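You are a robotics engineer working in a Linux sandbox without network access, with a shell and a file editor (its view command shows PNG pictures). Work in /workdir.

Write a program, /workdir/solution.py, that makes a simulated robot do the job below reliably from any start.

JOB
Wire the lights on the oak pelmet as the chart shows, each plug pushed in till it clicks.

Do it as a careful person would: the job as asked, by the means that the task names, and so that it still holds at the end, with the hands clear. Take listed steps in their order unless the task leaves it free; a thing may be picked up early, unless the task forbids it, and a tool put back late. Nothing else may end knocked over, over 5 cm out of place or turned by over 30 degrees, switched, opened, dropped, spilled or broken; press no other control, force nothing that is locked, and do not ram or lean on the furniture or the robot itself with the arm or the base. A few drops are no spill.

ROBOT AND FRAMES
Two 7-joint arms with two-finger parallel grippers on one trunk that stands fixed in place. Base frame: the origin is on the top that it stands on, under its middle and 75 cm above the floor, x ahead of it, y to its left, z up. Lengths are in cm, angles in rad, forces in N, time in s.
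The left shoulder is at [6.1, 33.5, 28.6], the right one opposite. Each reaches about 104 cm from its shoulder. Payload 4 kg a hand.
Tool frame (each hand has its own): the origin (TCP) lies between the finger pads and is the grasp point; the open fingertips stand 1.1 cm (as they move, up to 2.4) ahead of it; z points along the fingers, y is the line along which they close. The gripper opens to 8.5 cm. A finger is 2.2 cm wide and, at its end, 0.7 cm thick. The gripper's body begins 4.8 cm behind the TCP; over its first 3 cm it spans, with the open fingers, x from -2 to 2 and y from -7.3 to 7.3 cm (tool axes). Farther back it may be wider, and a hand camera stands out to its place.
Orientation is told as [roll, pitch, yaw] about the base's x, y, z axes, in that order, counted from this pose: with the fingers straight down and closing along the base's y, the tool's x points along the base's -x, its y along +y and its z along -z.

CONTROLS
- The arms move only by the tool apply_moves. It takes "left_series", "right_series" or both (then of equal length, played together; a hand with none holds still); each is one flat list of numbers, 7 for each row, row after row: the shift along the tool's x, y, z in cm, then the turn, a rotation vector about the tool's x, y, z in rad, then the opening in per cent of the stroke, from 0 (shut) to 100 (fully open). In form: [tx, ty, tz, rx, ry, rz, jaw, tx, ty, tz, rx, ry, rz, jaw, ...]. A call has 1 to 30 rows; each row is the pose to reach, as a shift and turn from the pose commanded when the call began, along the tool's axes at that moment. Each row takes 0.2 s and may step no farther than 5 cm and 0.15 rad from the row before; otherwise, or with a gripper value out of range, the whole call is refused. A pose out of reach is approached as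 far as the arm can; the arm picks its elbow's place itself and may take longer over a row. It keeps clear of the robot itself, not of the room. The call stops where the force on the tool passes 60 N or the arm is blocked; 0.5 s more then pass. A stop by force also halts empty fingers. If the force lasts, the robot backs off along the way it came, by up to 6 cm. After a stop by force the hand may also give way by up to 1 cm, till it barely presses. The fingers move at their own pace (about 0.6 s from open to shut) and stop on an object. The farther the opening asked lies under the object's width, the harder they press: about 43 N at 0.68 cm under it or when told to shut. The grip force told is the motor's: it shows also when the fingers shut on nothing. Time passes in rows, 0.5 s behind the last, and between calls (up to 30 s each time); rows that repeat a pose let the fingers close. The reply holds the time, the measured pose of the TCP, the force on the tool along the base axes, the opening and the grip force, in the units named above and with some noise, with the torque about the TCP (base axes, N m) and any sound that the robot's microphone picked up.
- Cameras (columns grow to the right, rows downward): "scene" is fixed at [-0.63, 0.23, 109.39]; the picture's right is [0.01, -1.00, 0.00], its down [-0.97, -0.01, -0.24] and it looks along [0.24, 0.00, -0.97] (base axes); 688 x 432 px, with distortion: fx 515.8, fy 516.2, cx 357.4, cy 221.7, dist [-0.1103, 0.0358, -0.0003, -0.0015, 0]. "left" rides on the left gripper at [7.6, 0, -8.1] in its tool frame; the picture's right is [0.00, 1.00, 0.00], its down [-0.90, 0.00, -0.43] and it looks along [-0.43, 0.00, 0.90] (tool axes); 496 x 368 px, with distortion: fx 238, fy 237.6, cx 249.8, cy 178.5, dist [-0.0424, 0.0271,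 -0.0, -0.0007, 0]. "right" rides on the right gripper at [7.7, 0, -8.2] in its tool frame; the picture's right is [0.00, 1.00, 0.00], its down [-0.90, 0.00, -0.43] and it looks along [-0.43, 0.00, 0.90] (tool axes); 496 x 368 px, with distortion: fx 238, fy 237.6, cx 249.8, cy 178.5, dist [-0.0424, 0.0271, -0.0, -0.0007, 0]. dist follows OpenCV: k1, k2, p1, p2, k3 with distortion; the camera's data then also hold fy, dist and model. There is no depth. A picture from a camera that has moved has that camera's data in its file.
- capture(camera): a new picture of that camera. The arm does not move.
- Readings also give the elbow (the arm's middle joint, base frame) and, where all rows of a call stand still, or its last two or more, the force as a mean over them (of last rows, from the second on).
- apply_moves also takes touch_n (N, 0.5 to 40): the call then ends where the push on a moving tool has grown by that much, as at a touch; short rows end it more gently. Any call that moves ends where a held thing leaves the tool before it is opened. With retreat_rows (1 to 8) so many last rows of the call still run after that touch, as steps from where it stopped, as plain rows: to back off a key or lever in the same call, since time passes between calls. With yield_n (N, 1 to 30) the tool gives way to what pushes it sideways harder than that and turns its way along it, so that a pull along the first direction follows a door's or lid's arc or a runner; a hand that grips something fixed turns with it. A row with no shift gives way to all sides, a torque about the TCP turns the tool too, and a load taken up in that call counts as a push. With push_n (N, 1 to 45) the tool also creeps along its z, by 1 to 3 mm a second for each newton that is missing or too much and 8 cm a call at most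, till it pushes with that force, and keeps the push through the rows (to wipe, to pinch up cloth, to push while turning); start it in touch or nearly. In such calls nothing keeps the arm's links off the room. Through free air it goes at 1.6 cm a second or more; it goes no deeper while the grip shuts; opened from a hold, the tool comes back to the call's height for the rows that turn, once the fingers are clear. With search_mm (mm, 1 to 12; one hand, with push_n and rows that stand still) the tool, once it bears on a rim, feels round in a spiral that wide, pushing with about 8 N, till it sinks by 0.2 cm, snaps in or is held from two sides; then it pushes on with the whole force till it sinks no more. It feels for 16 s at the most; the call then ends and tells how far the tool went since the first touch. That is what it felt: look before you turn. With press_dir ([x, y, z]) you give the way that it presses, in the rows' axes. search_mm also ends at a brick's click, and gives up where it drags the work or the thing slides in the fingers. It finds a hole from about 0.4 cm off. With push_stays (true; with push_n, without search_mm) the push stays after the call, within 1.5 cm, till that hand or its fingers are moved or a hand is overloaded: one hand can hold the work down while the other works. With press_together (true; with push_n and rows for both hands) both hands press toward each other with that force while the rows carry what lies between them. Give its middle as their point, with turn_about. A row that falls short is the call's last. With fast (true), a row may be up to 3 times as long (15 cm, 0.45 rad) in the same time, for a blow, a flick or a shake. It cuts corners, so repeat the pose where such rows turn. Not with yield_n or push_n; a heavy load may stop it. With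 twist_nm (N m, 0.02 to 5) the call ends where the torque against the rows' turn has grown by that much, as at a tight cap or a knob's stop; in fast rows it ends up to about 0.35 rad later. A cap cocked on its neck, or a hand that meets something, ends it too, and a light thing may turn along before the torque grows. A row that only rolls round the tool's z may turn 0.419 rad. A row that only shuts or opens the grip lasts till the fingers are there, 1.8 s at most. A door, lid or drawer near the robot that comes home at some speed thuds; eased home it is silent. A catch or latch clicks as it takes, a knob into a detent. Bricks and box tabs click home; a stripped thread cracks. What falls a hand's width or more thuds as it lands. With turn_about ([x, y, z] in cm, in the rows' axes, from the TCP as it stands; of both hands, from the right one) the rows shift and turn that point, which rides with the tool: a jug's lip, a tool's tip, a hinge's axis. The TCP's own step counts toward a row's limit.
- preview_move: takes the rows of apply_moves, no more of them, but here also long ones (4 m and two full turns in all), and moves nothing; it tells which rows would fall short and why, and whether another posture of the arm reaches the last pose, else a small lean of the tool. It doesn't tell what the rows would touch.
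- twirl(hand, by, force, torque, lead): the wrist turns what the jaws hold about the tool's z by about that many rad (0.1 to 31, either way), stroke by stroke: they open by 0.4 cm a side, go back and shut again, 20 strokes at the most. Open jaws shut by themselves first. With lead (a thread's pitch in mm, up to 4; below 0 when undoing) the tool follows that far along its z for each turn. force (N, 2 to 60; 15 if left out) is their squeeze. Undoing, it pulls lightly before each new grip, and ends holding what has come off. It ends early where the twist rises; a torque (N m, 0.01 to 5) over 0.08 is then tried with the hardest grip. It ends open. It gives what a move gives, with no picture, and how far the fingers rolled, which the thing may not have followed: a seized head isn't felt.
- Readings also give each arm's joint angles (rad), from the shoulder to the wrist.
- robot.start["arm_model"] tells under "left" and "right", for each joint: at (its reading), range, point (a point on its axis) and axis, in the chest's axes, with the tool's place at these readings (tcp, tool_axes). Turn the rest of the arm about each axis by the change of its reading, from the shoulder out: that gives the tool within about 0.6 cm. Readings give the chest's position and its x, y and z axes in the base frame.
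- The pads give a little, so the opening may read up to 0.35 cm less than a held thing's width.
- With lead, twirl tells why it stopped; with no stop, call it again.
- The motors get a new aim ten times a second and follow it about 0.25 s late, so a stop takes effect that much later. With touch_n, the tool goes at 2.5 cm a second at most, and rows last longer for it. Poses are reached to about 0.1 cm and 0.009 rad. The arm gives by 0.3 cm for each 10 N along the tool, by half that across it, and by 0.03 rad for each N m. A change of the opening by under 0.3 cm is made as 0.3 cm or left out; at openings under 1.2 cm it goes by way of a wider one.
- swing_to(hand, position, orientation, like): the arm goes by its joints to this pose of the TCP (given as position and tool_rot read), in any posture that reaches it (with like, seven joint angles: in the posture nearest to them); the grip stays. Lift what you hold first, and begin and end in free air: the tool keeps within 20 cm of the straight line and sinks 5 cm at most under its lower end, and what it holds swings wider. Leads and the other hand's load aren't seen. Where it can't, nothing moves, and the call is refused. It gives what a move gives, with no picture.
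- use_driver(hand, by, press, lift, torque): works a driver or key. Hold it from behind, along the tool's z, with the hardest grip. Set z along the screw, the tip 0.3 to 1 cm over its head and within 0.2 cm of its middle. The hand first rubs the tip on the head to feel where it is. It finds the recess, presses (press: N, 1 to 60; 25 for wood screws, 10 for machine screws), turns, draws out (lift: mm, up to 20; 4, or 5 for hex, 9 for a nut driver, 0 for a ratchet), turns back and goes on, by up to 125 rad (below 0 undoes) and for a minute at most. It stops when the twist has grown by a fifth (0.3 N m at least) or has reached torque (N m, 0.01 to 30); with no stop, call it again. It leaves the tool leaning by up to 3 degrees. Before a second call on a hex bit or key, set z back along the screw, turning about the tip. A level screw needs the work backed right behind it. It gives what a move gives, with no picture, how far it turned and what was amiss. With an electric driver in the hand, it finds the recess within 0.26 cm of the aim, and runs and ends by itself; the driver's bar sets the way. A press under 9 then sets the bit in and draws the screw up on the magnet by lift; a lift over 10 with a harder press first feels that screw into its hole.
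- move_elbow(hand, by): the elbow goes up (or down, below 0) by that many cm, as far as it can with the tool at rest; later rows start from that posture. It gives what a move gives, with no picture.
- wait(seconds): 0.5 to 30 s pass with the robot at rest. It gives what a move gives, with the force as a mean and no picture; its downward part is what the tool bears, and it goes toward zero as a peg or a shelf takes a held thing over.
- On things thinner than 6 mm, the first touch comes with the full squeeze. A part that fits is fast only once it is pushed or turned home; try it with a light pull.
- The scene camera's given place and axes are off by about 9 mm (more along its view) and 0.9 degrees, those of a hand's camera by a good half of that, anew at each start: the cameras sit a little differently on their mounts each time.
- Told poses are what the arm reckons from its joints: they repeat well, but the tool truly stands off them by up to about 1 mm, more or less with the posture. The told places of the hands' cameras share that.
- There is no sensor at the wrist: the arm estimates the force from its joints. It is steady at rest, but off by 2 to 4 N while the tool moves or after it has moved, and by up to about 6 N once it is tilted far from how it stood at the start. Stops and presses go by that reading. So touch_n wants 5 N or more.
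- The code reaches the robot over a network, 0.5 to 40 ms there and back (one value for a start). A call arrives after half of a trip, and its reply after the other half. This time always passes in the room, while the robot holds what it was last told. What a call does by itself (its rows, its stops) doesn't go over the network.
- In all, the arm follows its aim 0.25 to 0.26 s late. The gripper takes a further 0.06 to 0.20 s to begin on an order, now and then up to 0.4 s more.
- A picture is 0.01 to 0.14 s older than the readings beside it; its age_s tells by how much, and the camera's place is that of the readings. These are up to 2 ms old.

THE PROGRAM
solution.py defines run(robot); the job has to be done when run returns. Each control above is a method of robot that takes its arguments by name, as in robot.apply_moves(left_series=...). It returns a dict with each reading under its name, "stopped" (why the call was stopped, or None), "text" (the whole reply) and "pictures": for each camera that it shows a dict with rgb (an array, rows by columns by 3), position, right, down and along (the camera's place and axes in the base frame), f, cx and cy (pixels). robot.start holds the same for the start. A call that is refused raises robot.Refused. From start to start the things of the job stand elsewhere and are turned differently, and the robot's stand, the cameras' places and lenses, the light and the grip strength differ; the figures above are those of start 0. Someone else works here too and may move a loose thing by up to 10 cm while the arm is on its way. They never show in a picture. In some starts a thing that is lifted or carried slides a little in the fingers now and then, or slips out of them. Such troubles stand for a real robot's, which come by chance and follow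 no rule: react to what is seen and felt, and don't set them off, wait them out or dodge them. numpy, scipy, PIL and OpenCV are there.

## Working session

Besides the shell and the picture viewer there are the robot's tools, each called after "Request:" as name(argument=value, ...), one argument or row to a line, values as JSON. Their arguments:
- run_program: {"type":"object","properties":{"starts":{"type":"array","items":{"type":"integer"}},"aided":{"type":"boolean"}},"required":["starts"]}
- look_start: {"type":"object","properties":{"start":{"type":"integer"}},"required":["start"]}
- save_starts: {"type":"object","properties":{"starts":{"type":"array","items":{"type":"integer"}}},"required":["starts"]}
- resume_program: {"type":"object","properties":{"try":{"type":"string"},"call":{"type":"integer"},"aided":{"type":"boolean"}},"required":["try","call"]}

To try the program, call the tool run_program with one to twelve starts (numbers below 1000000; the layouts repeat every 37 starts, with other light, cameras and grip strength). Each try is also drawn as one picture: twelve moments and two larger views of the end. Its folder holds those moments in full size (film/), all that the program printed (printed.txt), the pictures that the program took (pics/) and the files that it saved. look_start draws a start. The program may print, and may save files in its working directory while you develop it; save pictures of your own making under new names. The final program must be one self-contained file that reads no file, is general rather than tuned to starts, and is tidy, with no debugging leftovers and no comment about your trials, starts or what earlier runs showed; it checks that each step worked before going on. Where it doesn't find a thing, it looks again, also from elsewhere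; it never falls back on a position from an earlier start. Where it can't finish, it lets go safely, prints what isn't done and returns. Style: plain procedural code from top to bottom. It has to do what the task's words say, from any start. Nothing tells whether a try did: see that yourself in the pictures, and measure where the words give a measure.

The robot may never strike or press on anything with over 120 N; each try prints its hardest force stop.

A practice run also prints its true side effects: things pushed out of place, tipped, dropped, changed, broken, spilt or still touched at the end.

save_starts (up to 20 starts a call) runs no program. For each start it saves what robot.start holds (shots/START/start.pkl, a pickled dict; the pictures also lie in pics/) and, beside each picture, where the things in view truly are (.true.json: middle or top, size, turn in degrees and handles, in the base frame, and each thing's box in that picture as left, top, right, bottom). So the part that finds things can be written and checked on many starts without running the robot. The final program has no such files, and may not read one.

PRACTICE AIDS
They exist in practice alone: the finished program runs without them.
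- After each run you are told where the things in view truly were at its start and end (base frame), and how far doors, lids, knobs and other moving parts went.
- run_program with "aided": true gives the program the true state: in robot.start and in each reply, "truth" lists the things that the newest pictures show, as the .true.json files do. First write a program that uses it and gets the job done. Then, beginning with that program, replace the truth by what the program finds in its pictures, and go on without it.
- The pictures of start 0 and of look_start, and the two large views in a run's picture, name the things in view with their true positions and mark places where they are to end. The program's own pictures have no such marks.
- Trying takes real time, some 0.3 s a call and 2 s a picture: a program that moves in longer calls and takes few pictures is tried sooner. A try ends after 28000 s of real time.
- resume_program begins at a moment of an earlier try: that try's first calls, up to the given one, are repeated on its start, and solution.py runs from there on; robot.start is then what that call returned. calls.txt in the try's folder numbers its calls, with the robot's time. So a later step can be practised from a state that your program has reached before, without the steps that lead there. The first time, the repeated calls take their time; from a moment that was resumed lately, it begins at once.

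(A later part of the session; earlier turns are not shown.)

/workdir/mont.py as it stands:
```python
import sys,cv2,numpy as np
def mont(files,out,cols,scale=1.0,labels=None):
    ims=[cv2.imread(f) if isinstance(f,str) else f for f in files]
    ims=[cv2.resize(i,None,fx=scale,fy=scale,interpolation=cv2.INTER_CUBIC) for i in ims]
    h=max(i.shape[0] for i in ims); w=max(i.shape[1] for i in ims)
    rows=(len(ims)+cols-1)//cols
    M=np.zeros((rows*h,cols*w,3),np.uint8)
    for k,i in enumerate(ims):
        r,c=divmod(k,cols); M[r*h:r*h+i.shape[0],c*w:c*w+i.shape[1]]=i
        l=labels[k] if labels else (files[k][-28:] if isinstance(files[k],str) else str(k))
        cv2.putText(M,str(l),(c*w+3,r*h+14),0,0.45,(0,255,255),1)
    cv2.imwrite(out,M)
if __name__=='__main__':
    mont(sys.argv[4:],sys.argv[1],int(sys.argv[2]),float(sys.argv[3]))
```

View /workdir/v/a.png

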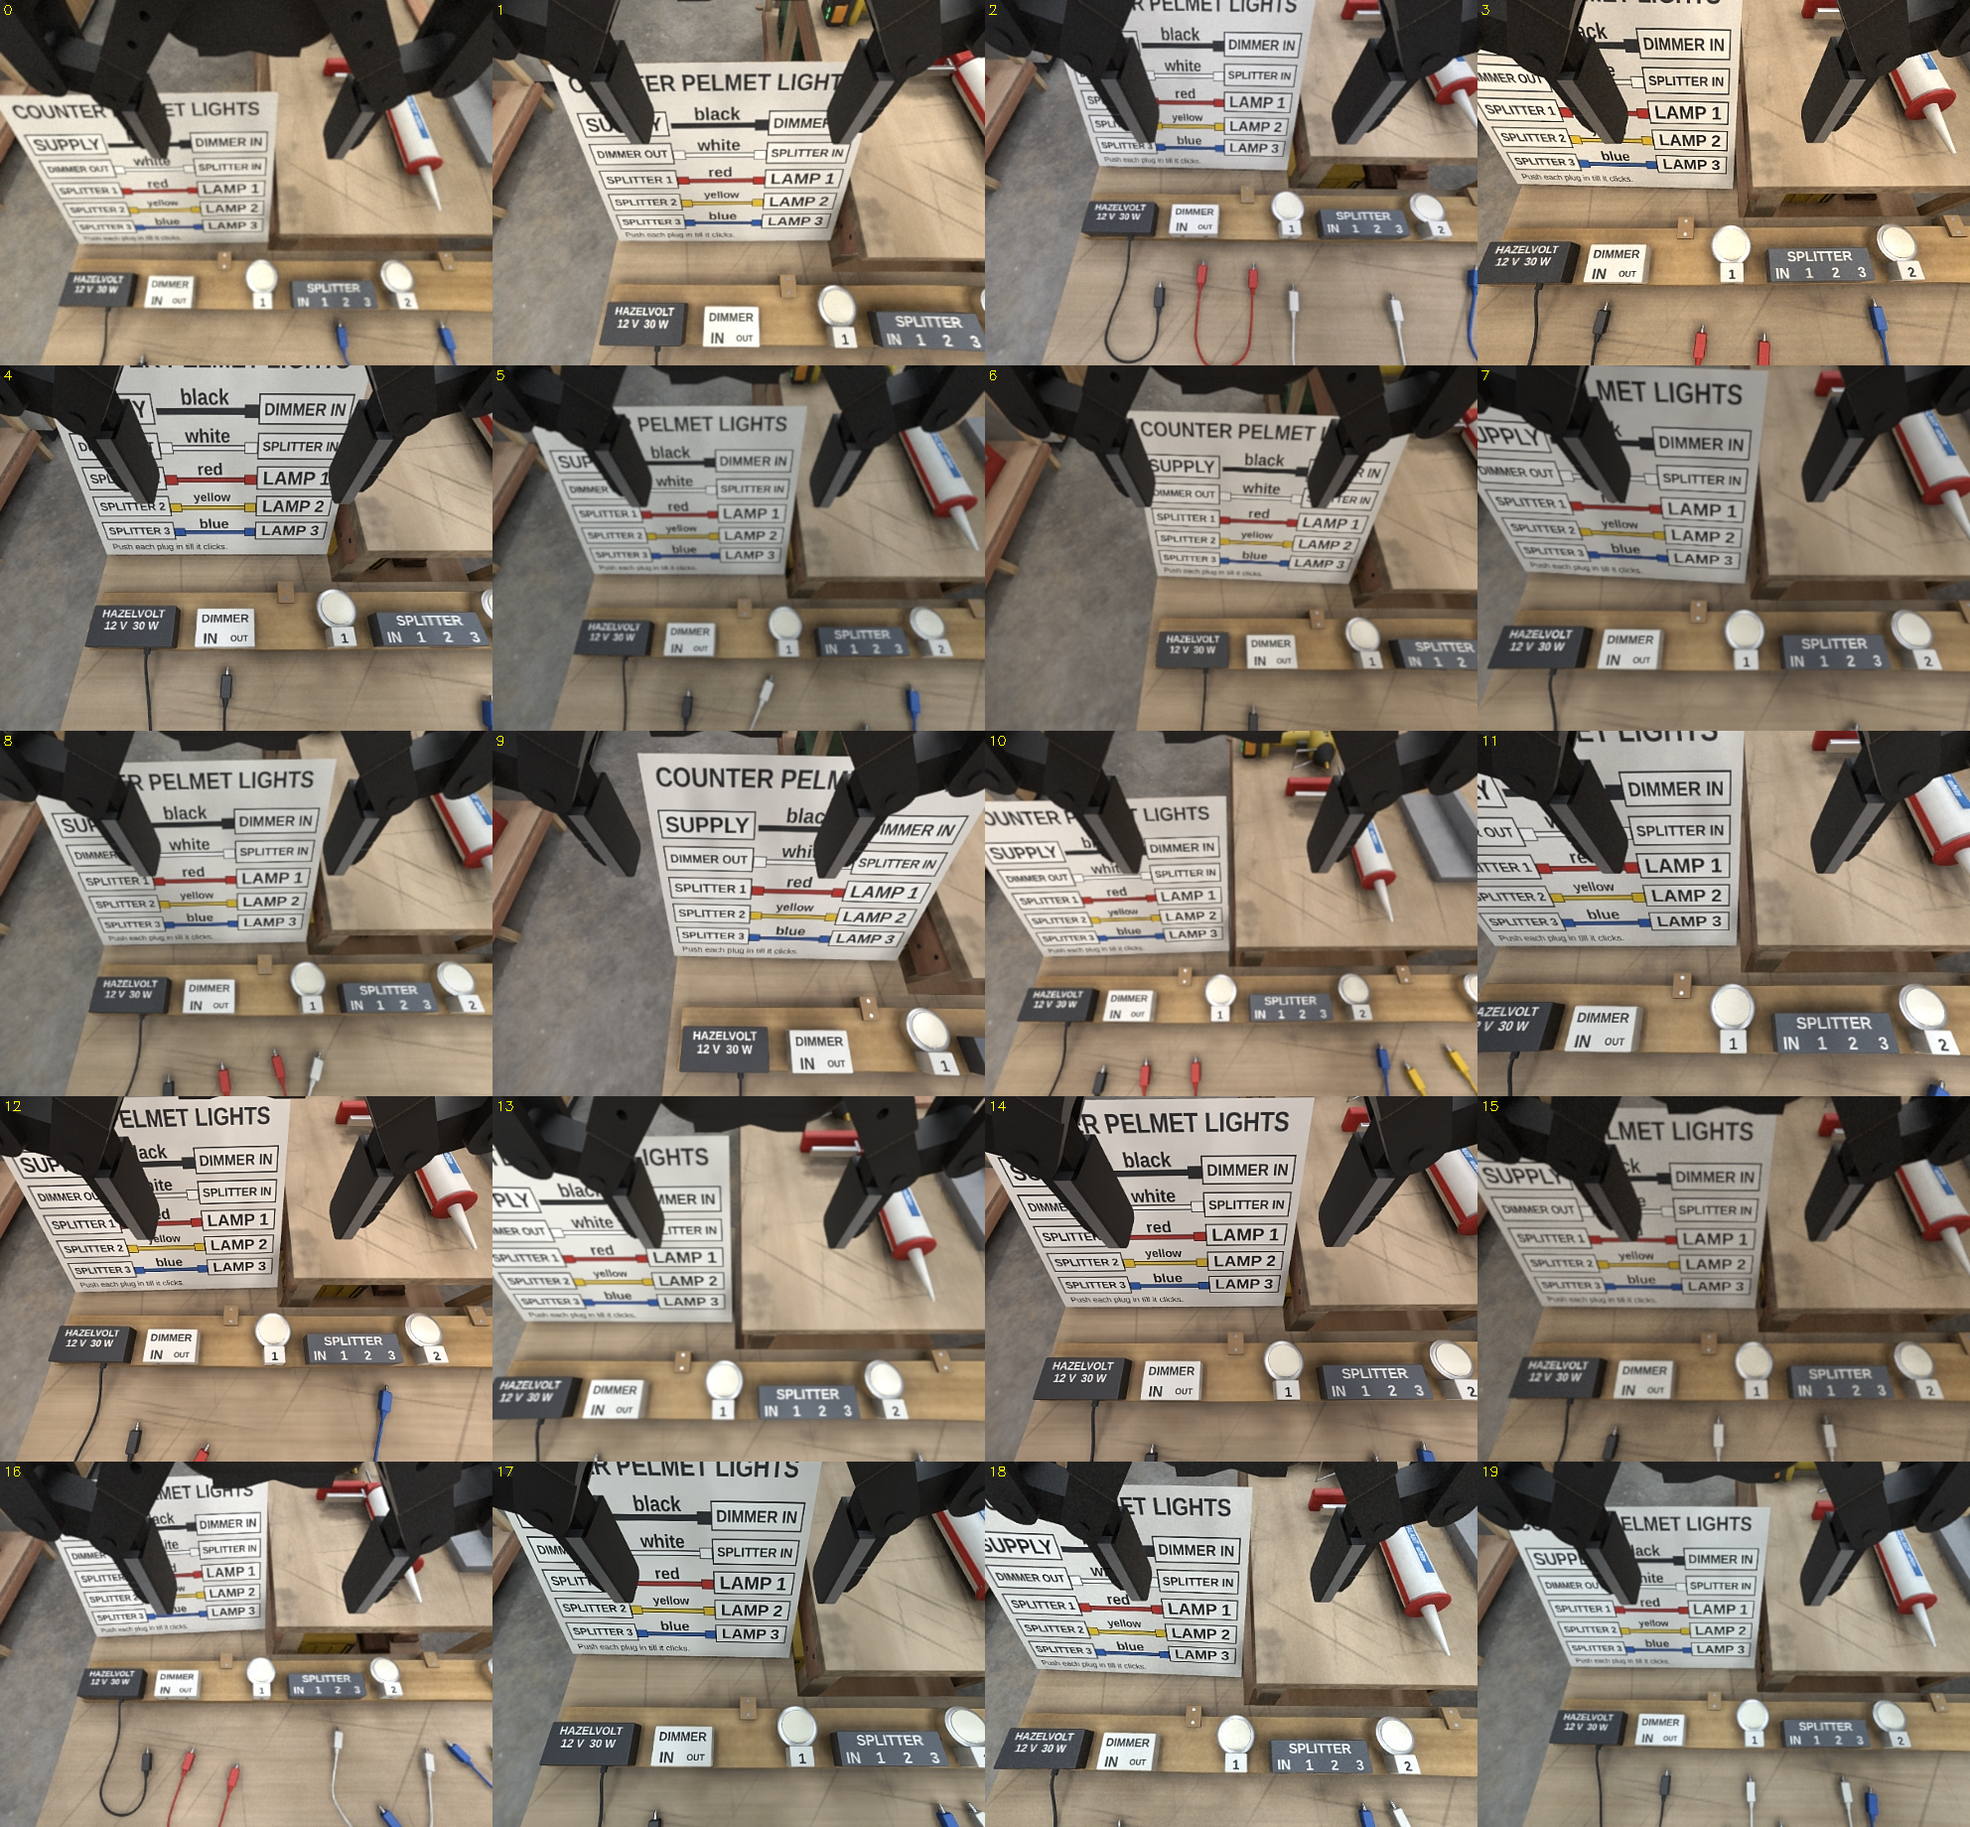

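View /workdir/v/b.png

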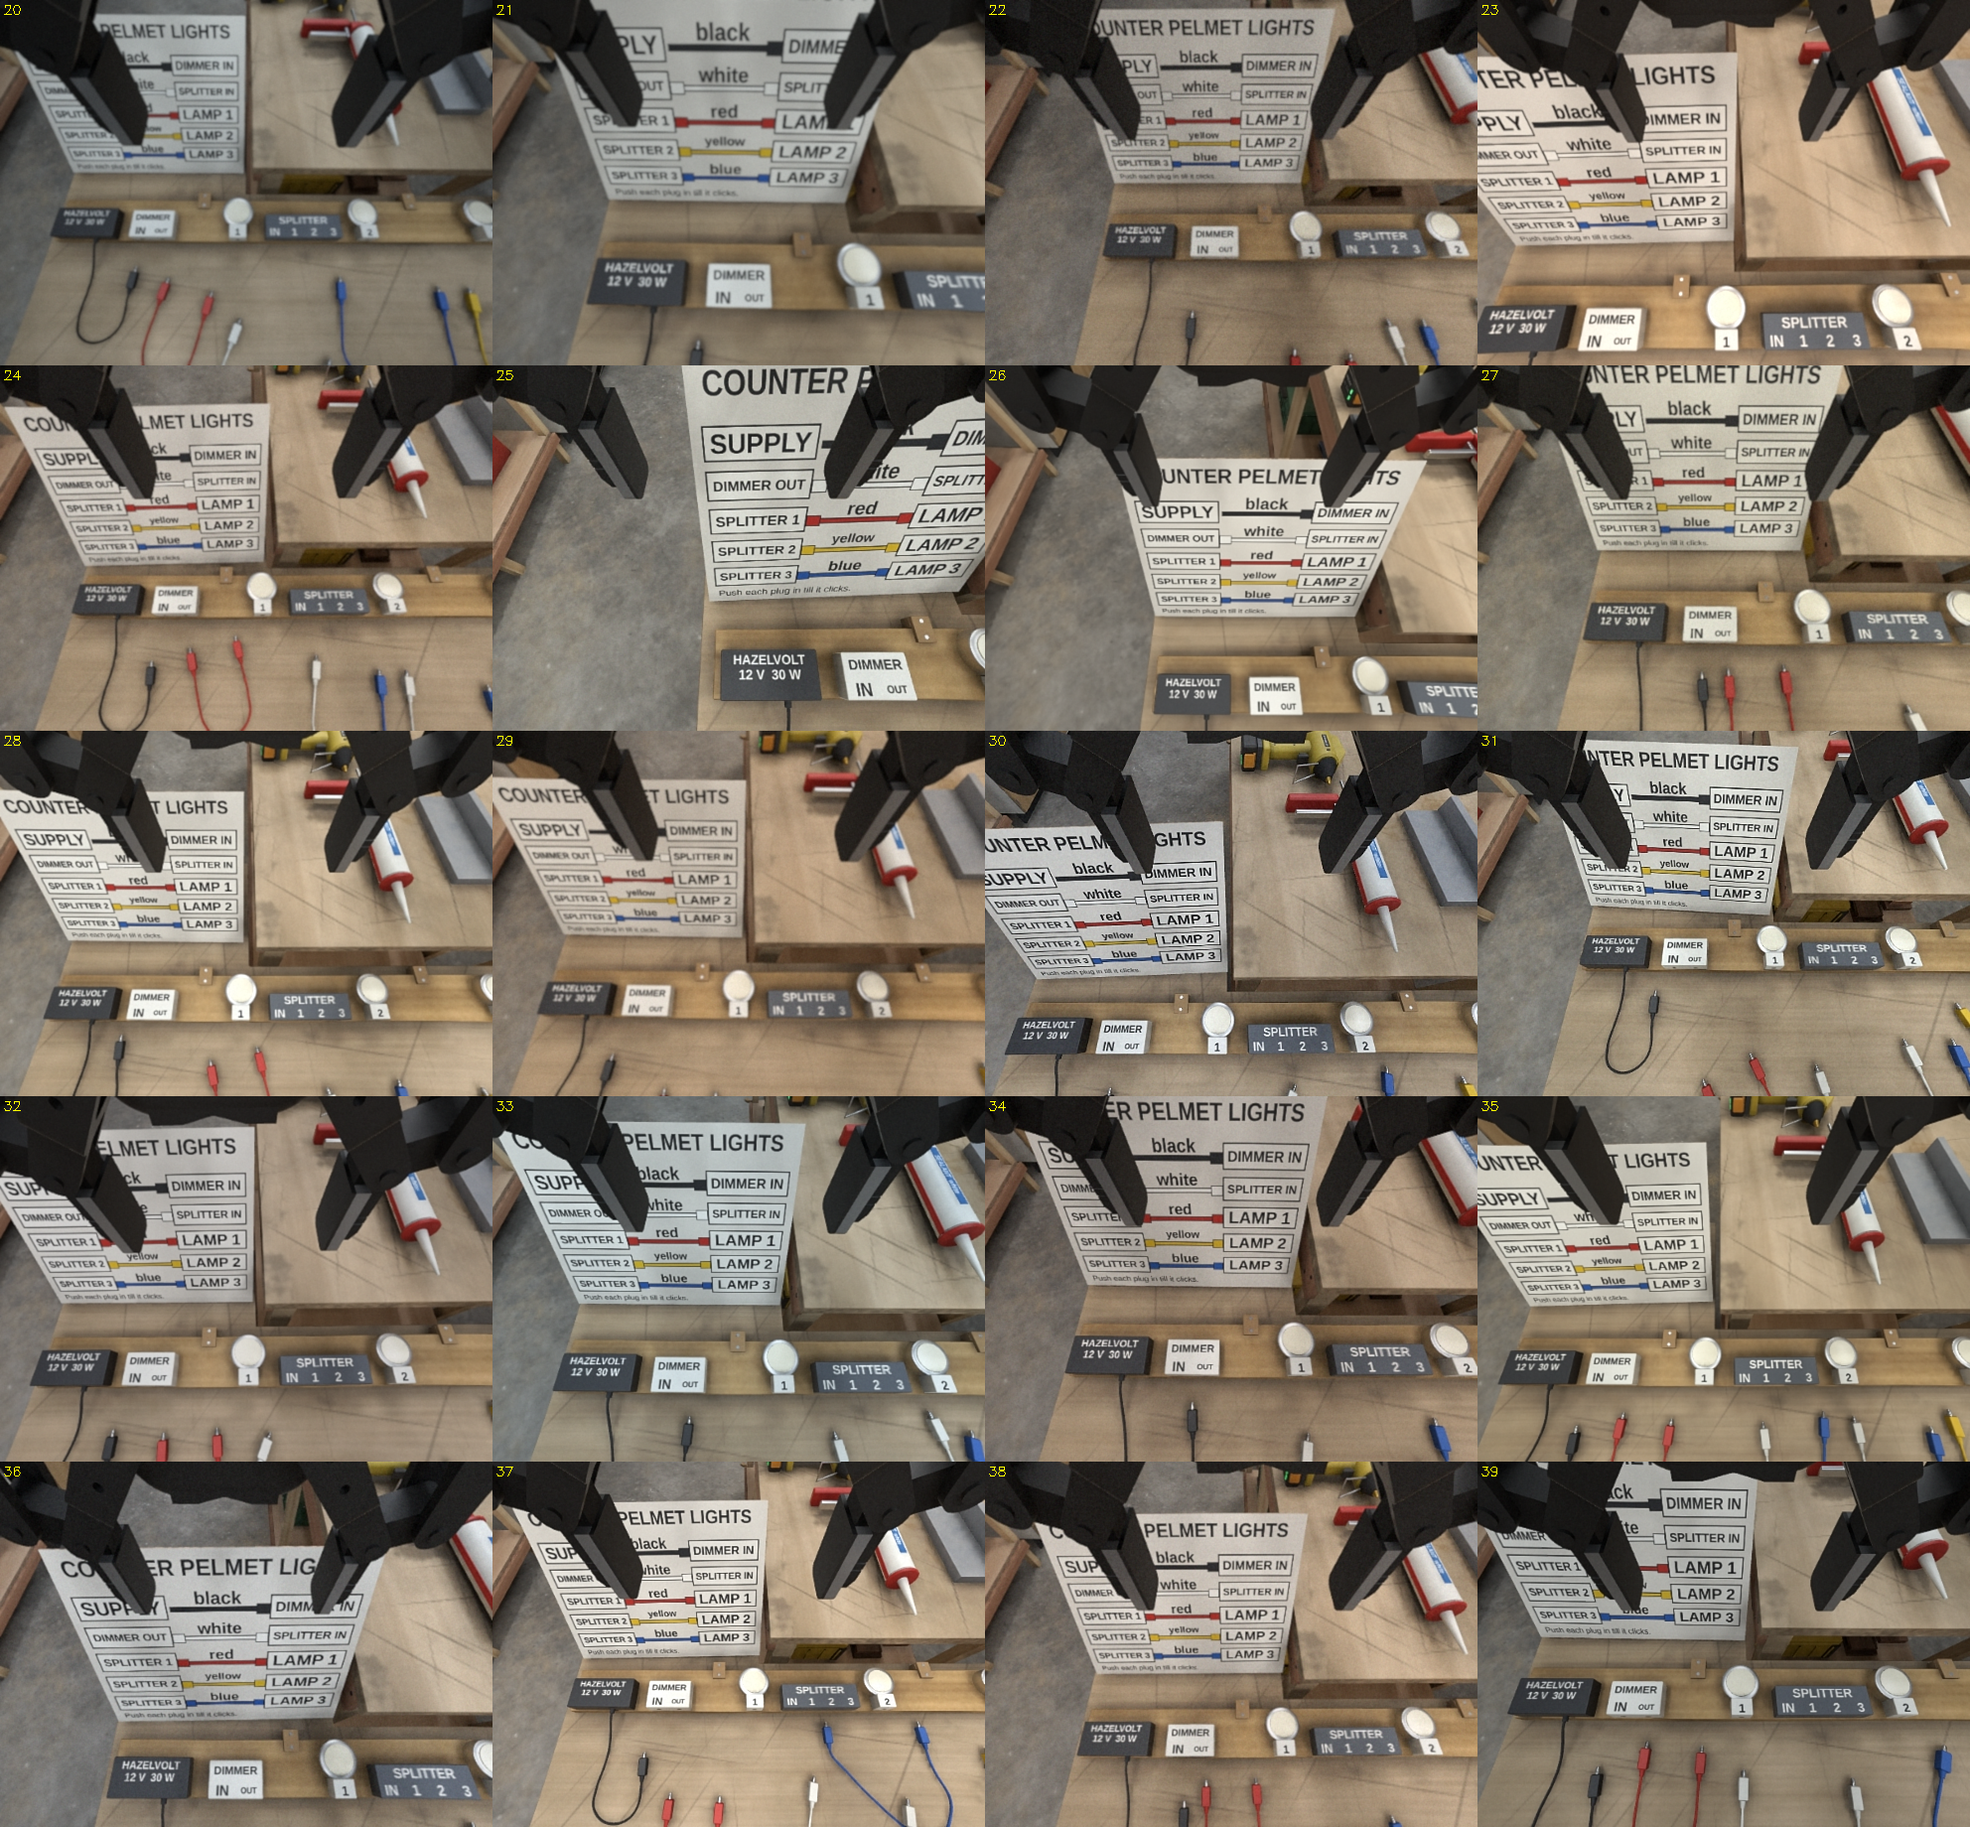

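```bash
cd /workdir; cat > lib0.py <<'E'
import numpy as np, cv2, pickle
from scipy.spatial.transform import Rotation as Rot
R0=np.diag([-1.,1.,-1.])
def rot(roll=0,pitch=0,yaw=0): return Rot.from_euler('xyz',[roll,pitch,yaw]).as_matrix()@R0
S={}
def init(robot):
    S['robot']=robot; S['last']=robot.start; S['n']=0
    for h in ('left','right'):
        S[h]={'p':np.array(robot.start[h+'_position']),'R':rot(*robot.start[h+'_tool_rot']),'jaw':min(100,robot.start[h+'_finger_gap']/8.5*100)}
def meas(h,r=None):
    r=r or S['last']
    return np.array(r[h+'_position']),rot(*r[h+'_tool_rot'])
def move(h,p=None,R=None,jaw=None,step=4.0,hold=0,verbose=False,**kw):
    a=S[h]
    p=a['p'] if p is None else np.array(p,float); R=a['R'] if R is None else R
    jaw=a['jaw'] if jaw is None else jaw
    d=a['R'].T@(p-a['p']); w=Rot.from_matrix(a['R'].T@R).as_rotvec()
    n=int(max(1,np.ceil(np.linalg.norm(d)/step),np.ceil(np.linalg.norm(w)/0.14)))
    rows=[]
    for i in list(range(1,n+1))+[n]*hold: rows+=list(d*i/n)+list(w*i/n)+[jaw]
    r=getattr(S['robot'],'apply_moves')(**{h+'_series':[float(x) for x in rows]},**kw)
    S['last']=r
    a['p'],a['R'],a['jaw']=p,R,jaw
    if r['stopped'] or kw: a['p'],a['R']=meas(h)
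    print('move',h,np.round(p,2),'->',r[h+'_position'],r[h+'_tool_rot'],'F',r[h+'_contact_force'],'T',r[h+'_torque'],'gap',r[h+'_finger_gap'],r[h+'_finger_force'],'t',r['time'],r['stopped'],list(r['pictures']))
    if verbose: print(r['text'])
    return r
def cap(c,name):
    r=S['robot'].capture(camera=c)
    S['last']=r
    pickle.dump(dict(r),open(f'{name}.pkl','wb'))
    return r
E
cat > ex1.py <<'E'
def run(robot):
    init(robot)
    r=move('left',[25,27,20],rot(),verbose=True)
    print(r.keys())
    r=cap('left','a0'); print(r['text'], r.keys())
    move('left',[28,26,8],rot()); cap('left','a1')
    move('left',[30,26,6],rot(0,-0.5,0)); cap('left','a2')
    move('left',[30,12,6],rot(0,-0.5,0)); cap('left','a3')
    move('left',[30,2,6],rot(0,-0.5,0)); cap('left','a4')
    move('left',[30,2,8],rot(0,0,0)); cap('left','a5')
    move('left',[25.3,31.5,8],rot(0,0,0),jaw=35); cap('left','a6')
    move('left',[25.3,31.5,3],rot(0,0,0)); cap('left','a7')
    move('left',[25.3,31.5,20],rot(0,0,0),jaw=100)
    move('right',[25,-20,25],rot()); cap('right','a8')
    move('right',[30,-31,6],rot(0,-0.5,0)); cap('right','a9')
    move('right',[30,-10,6],rot(0,-0.5,0)); cap('right','a10')
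    move('right',[25,-20,25],rot())
E
cat lib0.py ex1.py > solution.py
```

```text
(no output)
```

Request:
run_program(
  starts=[0],
  aided=true,
)

```text
start 0: the program ran to its end; ended at 24 s after 24 calls; force stops 0; side effects: none; picture: runs/003_start0/film.png
truly, at the start (base frame, cm): black lead middle [23.4, 36.2, 0.7]; black plug middle [25.3, 31.5, 0.7], turned -87.0 degrees; red lead middle [11.2, 22.9, 0.3]; red plug middle [19.2, 26.5, 0.7], turned -93.0 degrees; red plug middle [18.7, 18.5, 0.7], turned -93.0 degrees; white lead middle [11.4, -2.1, 0.3]; white plug middle [21.6, 3.3, 0.7], turned -103.0 degrees; white plug middle [18.4, -11.4, 0.7], turned -103.0 degrees; blue lead middle [21.1, -11.4, 0.3]; blue plug middle [30.4, -0.5, 0.7], turned -90.0 degrees; blue plug middle [30.3, -17.5, 0.7], turned -90.0 degrees; yellow lead middle [18.1, -31.1, 0.3]; yellow plug middle [26.0, -27.5, 0.7], turned -93.0 degrees; yellow plug middle [25.6, -35.5, 0.7], turned -93.0 degrees; wiring chart middle [54.0, 29.2, 12.1], turned -89.0 degrees; sealant gun middle [67.5, -9.0, 12.6], turned -180.0 degrees
truly, at the end (base frame, cm): black lead middle [23.4, 36.2, 0.7]; black plug middle [25.3, 31.5, 0.7], turned -87.0 degrees; red lead middle [11.2, 22.9, 0.3]; red plug middle [19.2, 26.5, 0.7], turned -93.0 degrees; red plug middle [18.7, 18.5, 0.7], turned -93.0 degrees; white lead middle [11.4, -2.1, 0.3]; white plug middle [21.6, 3.3, 0.7], turned -103.0 degrees; white plug middle [18.4, -11.4, 0.7], turned -103.0 degrees; blue lead middle [21.1, -11.4, 0.3]; blue plug middle [30.4, -0.5, 0.7], turned -90.0 degrees; blue plug middle [30.3, -17.5, 0.7], turned -90.0 degrees; yellow lead middle [18.1, -31.1,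 0.3]; yellow plug middle [26.0, -27.5, 0.7], turned -93.0 degrees; yellow plug middle [25.6, -35.5, 0.7], turned -93.0 degrees; wiring chart middle [54.0, 29.2, 12.1], turned -89.0 degrees; note clip middle [37.6, -40.0, 3.4], turned -90.0 degrees

right_finger_force: 0.1
right_joint angles: [-0.22, 0.283, -0.831, 1.445, 0.209, 1.504, 2.539]
right_elbow: [16.9, -36.2, 69.12]
left joints allow a turn about the tool's z of: [0.175, -6.283]
chest position: [0.02, -0.02, 28.57]
chest axes: [[1.0, 0.0001, 0.0], [-0.0001, 1.0, 0.0], [0.0, 0.0, 1.0]]
dict_keys(['stopped', 'text', 'time', 'left_position', 'left_tool_rot', 'left_contact_force', 'left_torque', 'left_finger_gap', 'left_finger_force', 'left_joint angles', 'left_elbow', 'right_position', 'right_tool_rot', 'right_contact_force', 'right_torque', 'right_finger_gap', 'right_finger_force', 'right_joint angles', 'right_elbow', "left joints allow a turn about the tool's z of", 'chest position', 'chest axes', 'truth', 'pictures'])
taken dict_keys(['stopped', 'text', 'taken', 'truth', 'pictures'])
move left [28. 26.  8.] -> [27.92, 25.98, 8.01] [0.0, 0.002, 0.002] F [1.3, 1.1, 1.6] T [-0.28, 0.31, 0.09] gap 8.53 0.1 t 3.5 None []
move left [30. 26.  6.] -> [28.19, 25.96, 7.77] [0.002, -0.052, 0.002] F [1.6, 1.7, 1.2] T [-0.36, 0.42, 0.05] gap 8.53 0.1 t 4.7 None []
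move left [30. 12.  6.] -> [28.3, 12.0, 7.8] [0.002, -0.054, 0.002] F [0.2, 1.0, 1.2] T [-0.34, 0.37, -0.1] gap 8.53 0.1 t 6.8 None []
move left [30.  2.  6.] -> [28.27, 1.96, 7.83] [0.005, -0.052, 0.002] F [0.6, 1.2, 0.4] T [-0.28, 0.34, 0.05] gap 8.53 0.2 t 8.0 None []
move left [30.  2.  8.] -> [29.15, 1.95, 9.63] [0.002, 0.442, -0.002] F [1.6, 0.3, 1.3] T [-0.26, 0.17, -0.06] gap 8.53 0.0 t 10.1 None []
move left [25.3 31.5  8. ] -> [24.94, 31.4, 11.61] [0.002, 0.449, -0.002] F [0.7, 0.6, 1.5] T [-0.3, -0.05, -0.06] gap 3.0 0.1 t 13.0 None []
move left [25.3 31.5  3. ] -> [22.77, 31.51, 7.09] [0.002, 0.449, -0.002] F [0.5, 0.4, 2.7] T [-0.13, -0.19, 0.06] gap 3.0 0.1 t 14.7 None []
move left [25.3 31.5 20. ] -> [30.06, 31.5, 22.52] [0.002, 0.441, -0.002] F [1.3, 0.3, 1.9] T [-0.17, 0.09, -0.05] gap 8.53 0.1 t 16.3 None []
move right [ 25. -20.  25.] -> [24.96, -20.05, 24.97] [-0.001, -0.003, 0.002] F [0.8, -0.3, 1.4] T [0.19, 0.13, -0.01] gap 8.53 0.1 t 18.1 None []
move right [ 30. -31.   6.] -> [27.4, -25.27, 15.88] [0.002, -0.236, 0.0] F [1.6, -0.1, 0.8] T [0.16, 0.21, 0.1] gap 8.53 0.1 t 19.4 None []
move right [ 30. -10.   6.] -> [27.39, -4.23, 15.88] [0.0, -0.239, -0.001] F [1.2, -0.5, 0.1] T [0.17, 0.05, -0.04] gap 8.53 0.0 t 22.3 None []
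move right [ 25. -20.  25.] -> [27.49, -14.23, 35.64] [0.005, 0.255, 0.004] F [0.2, -1.5, -3.2] T [0.21, 0.19, -0.05] gap 8.53 0.1 t 24.1 None []
```

```bash
cd /workdir; ls runs/003_start0 runs/003_start0/*/; head -c 3500 runs/003_start0/printed.txt; head -c 2500 runs/003_start0/calls.txt; python3 - <<'E'
import glob,cv2
from mont import mont
fs=sorted(glob.glob('runs/003_start0/pics/*.png'))
print(fs)
fs=[f for f in fs if '000_' not in f]
mont([cv2.imread(f)[::-1,::-1].copy() for f in fs],'v/a.png',4,1,[f[-14:] for f in fs])
E
```

```text
runs/003_start0:
a0.pkl
a1.pkl
a10.pkl
a2.pkl
a3.pkl
a4.pkl
a5.pkl
a6.pkl
a7.pkl
a8.pkl
a9.pkl
calls.txt
film
film.png
pics
printed.txt
solution.py

runs/003_start0/film/:
00_0s.png
01_0s.png
02_7s.png
03_7s.png
04_13s.png
05_13s.png
06_18s.png
07_18s.png
08_24s.png
09_24s.png
10_24s.png
11_24s.png

runs/003_start0/pics/:
000_left.json
000_left.png
000_right.json
000_right.png
000_scene.json
000_scene.png
002_left.json
002_left.png
004_left.json
004_left.png
006_left.json
006_left.png
009_left.json
009_left.png
011_left.json
011_left.png
013_left.json
013_left.png
016_left.json
016_left.png
018_left.json
018_left.png
022_right.json
022_right.png
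024_right.json
024_right.png
026_right.json
026_right.png
move left [25. 27. 20.] -> [24.99, 27.01, 19.98] [-0.002, -0.002, 0.004] F [1.1, -0.4, 1.6] T [0.03, 0.34, 0.07] gap 8.53 0.1 t 2.1 None []
time: 2.1
left_position: [24.99, 27.01, 19.98]
left_tool_rot: [-0.002, -0.002, 0.004]
left_contact_force: [1.1, -0.4, 1.6]
left_torque: [0.03, 0.34, 0.07]
left_finger_gap: 8.53
left_finger_force: 0.1
left_joint angles: [-0.113, -0.113, -0.363, 2.344, -0.052, 0.904, 2.923]
left_elbow: [0.89, 33.01, 70.41]
right_position: [42.29, -17.89, 36.18]
right_tool_rot: [-0.002, 0.0, 0.004]
right_contact_force: [0.0, 0.2, 0.0]
right_torque: [-0.02, -0.02, 0.0]
right_finger_gap: 8.53
right_finger_force: 0.1
right_joint angles: [-0.22, 0.283, -0.831, 1.445, 0.209, 1.504, 2.539]
right_elbow: [16.9, -36.2, 69.12]
left joints allow a turn about the tool's z of: [0.175, -6.283]
chest position: [0.02, -0.02, 28.57]
chest axes: [[1.0, 0.0001, 0.0], [-0.0001, 1.0, 0.0], [0.0, 0.0, 1.0]]
dict_keys(['stopped', 'text', 'time', 'left_position', 'left_tool_rot', 'left_contact_force', 'left_torque', 'left_finger_gap', 'left_finger_force', 'left_joint angles', 'left_elbow', 'right_position', 'right_tool_rot', 'right_contact_force', 'right_torque', 'right_finger_gap', 'right_finger_force', 'right_joint angles', 'right_elbow', "left joints allow a turn about the tool's z of", 'chest position', 'chest axes', 'truth', 'pictures'])
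taken dict_keys(['stopped', 'text', 'taken', 'truth', 'pictures'])
move left [28. 26.  8.] -> [27.92, 25.98, 8.01] [0.0, 0.002, 0.002] F [1.3, 1.1, 1.6] T [-0.28, 0.31, 0.09] gap 8.53 0.1 t 3.5 None []
move left [30. 26.  6.] -> [28.19, 25.96, 7.77] [0.002, -0.052, 0.002] F [1.6, 1.7, 1.2] T [-0.36, 0.42, 0.05] gap 8.53 0.1 t 4.7 None []
move left [30. 12.  6.] -> [28.3, 12.0, 7.8] [0.002, -0.054, 0.002] F [0.2, 1.0, 1.2] T [-0.34, 0.37, -0.1] gap 8.53 0.1 t 6.8 None []
move left [30.  2.  6.] -> [28.27, 1.96, 7.83] [0.005, -0.052, 0.002] F [0.6, 1.2, 0.4] T [-0.28, 0.34, 0.05] gap 8.53 0.2 t 8.0 None []
move left [30.  2.  8.] -> [29.15, 1.95, 9.63] [0.002, 0.442, -0.002] F [1.6, 0.3, 1.3] T [-0.26, 0.17, -0.06] gap 8.53 0.0 t 10.1 None []
move left [25.3 31.5  8. ] -> [24.94, 31.4, 11.61] [0.002, 0.449, -0.002] F [0.7, 0.6, 1.5] T [-0.3, -0.05, -0.06] gap 3.0 0.1 t 13.0 None []
move left [25.3 31.5  3. ] -> [22.77, 31.51, 7.09] [0.002, 0.449, -0.002] F [0.5, 0.4, 2.7] T [-0.13, -0.19, 0.06] gap 3.0 0.1 t 14.7 None []
move left [25.3 31.5 20. ] -> [30.06, 31.5, 22.52] [0.002, 0.441, -0.002] F [1.3, 0.3, 1.9] T [-0.17, 0.09, -0.05] gap 8.53 0.1 t 16.3 None []
move right [ 25. -20.  25.] -> [24.96, -20.05, 24.97] [-0.001, -0.003, 0.002] F [0.8, -0.3, 1.4] T [0.19, 0.13, -0.01] gap 8.53 0.1 t 18.1 None []
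move right [ 30. -31.   6.] -> [27.4, -25.27, 15.88] [0.002, -0.236, 0.0] F [1.6, -0.1, 0.8] T [0.16, 0.21, 0.1] gap 8.53 0.1 t 19.4 None []
move right [ 30. -10.   6.] -> [27.39, -4.23, 15.88] [0.0, -0.239, -0.001] F [1.2, -0.5, 0.1] T [0.17, 0.05, -0.04] gap 8.53 0.0 t 22.3 None []
move right [ 25. -20.  25.] -> [27.49, -14.23, 35.64] [0.005, 0.255, 0.004] F [0.2, -1.5, -3.2] T [0.21, 0.19, -0.05] gap 8.53 0.1 t 24.1 None []
1 2.1 s apply_moves
2 2.1 s capture
3 3.5 s apply_moves
4 3.5 s capture
5 4.7 s apply_moves
6 4.7 s capture
7 6.8 s apply_moves
8 6.8 s capture
9 8.0 s apply_moves
10 8.0 s capture
11 10.1 s apply_moves
12 10.1 s capture
13 13.0 s apply_moves
14 13.0 s capture
15 14.7 s apply_moves
16 14.8 s capture
17 16.3 s apply_moves
18 18.1 s apply_moves
19 18.1 s capture
20 19.4 s apply_moves
21 19.4 s capture
22 22.3 s apply_moves
23 22.3 s capture
24 24.1 s apply_moves
['runs/003_start0/pics/000_left.png', 'runs/003_start0/pics/000_right.png', 'runs/003_start0/pics/000_scene.png', 'runs/003_start0/pics/002_left.png', 'runs/003_start0/pics/004_left.png', 'runs/003_start0/pics/006_left.png', 'runs/003_start0/pics/009_left.png', 'runs/003_start0/pics/011_left.png', 'runs/003_start0/pics/013_left.png', 'runs/003_start0/pics/016_left.png', 'runs/003_start0/pics/018_left.png', 'runs/003_start0/pics/022_right.png', 'runs/003_start0/pics/024_right.png', 'runs/003_start0/pics/026_right.png']
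```

View /workdir/v/a.png

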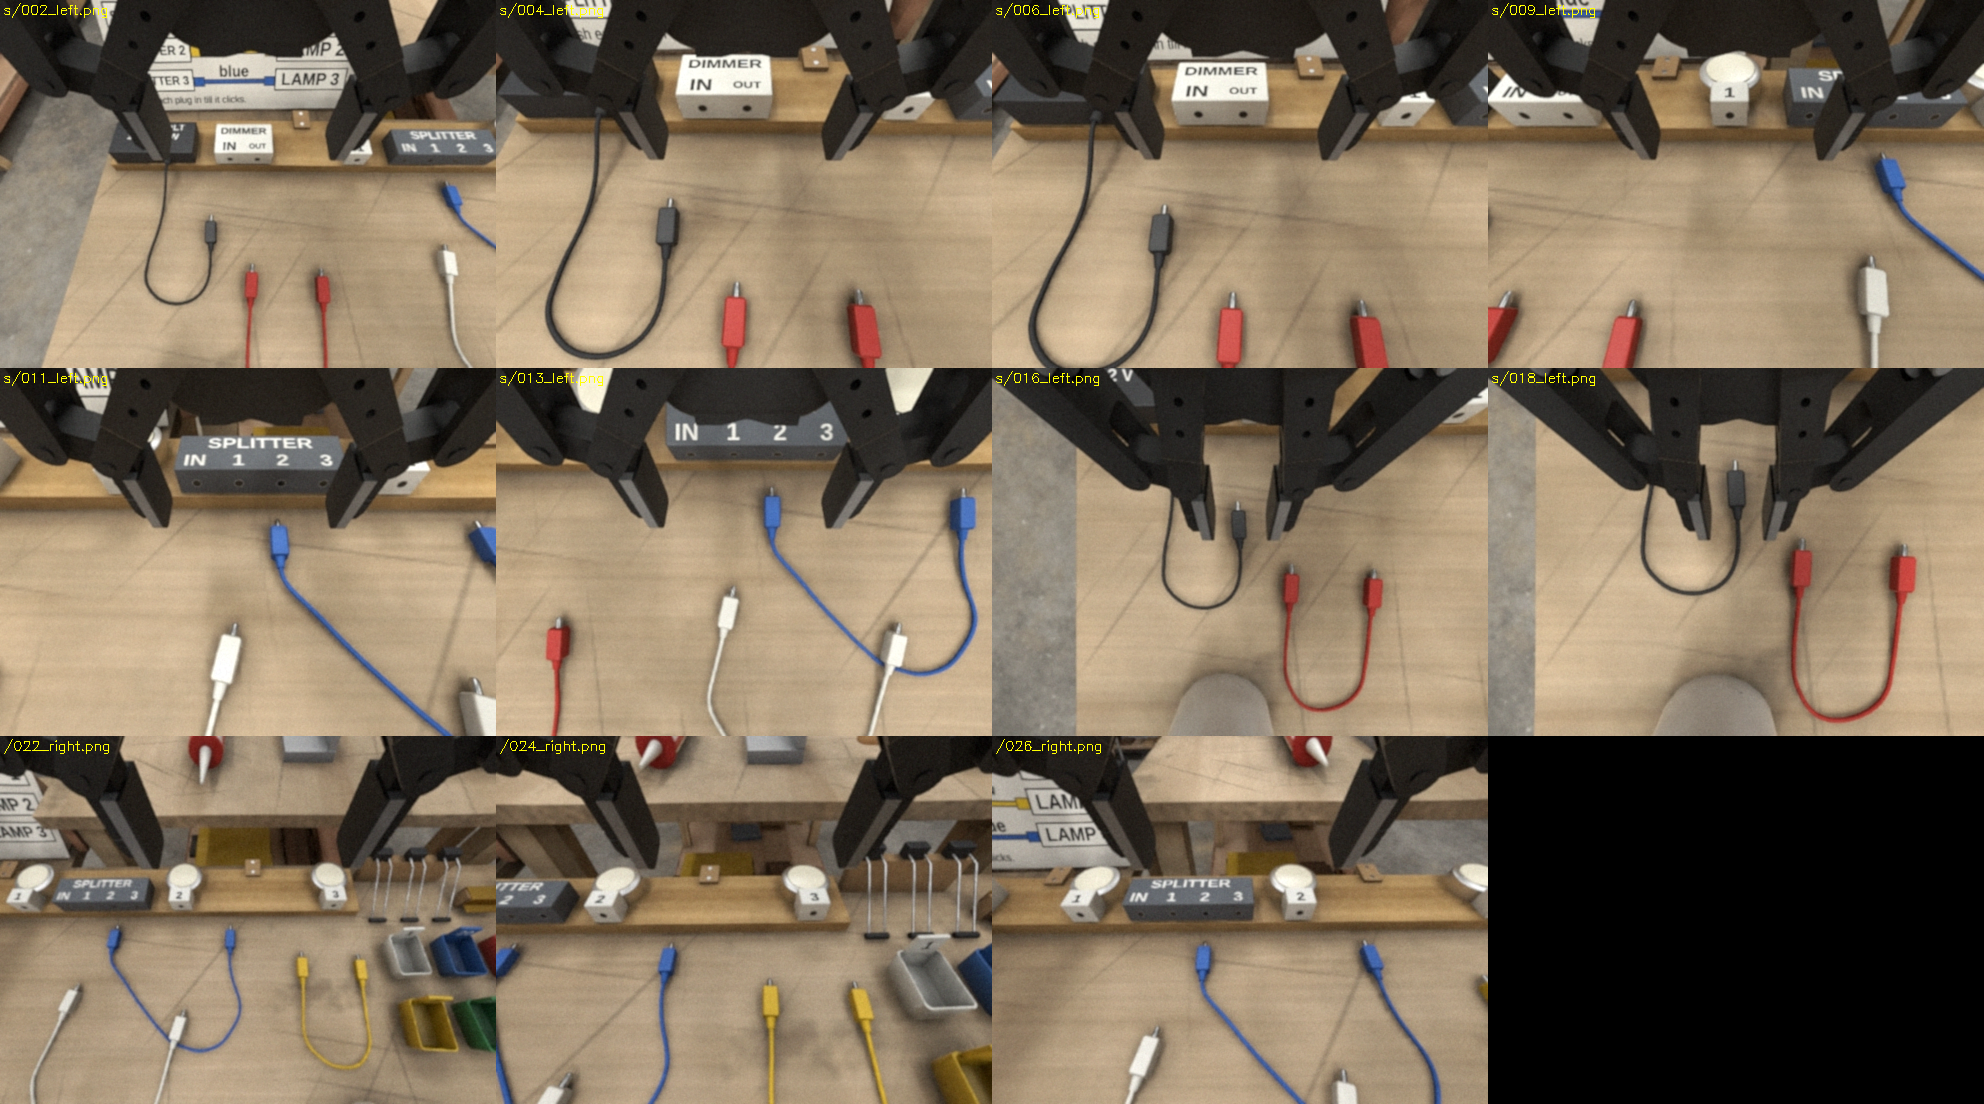

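```bash
cd /workdir; python3 - <<'E'
import glob,cv2
from mont import mont
def c(f,x,y,w=160,h=120): return cv2.imread('runs/003_start0/pics/'+f+'.png')[::-1,::-1][y:y+h,x:x+w].copy()
mont([c('006_left',150,40),c('011_left',170,50),c('009_left',170,40),c('011_left',150,240),c('006_left',160,248),c('013_left',336,100)],'v/a.png',3,4)
E
```

```text
(no output)
```

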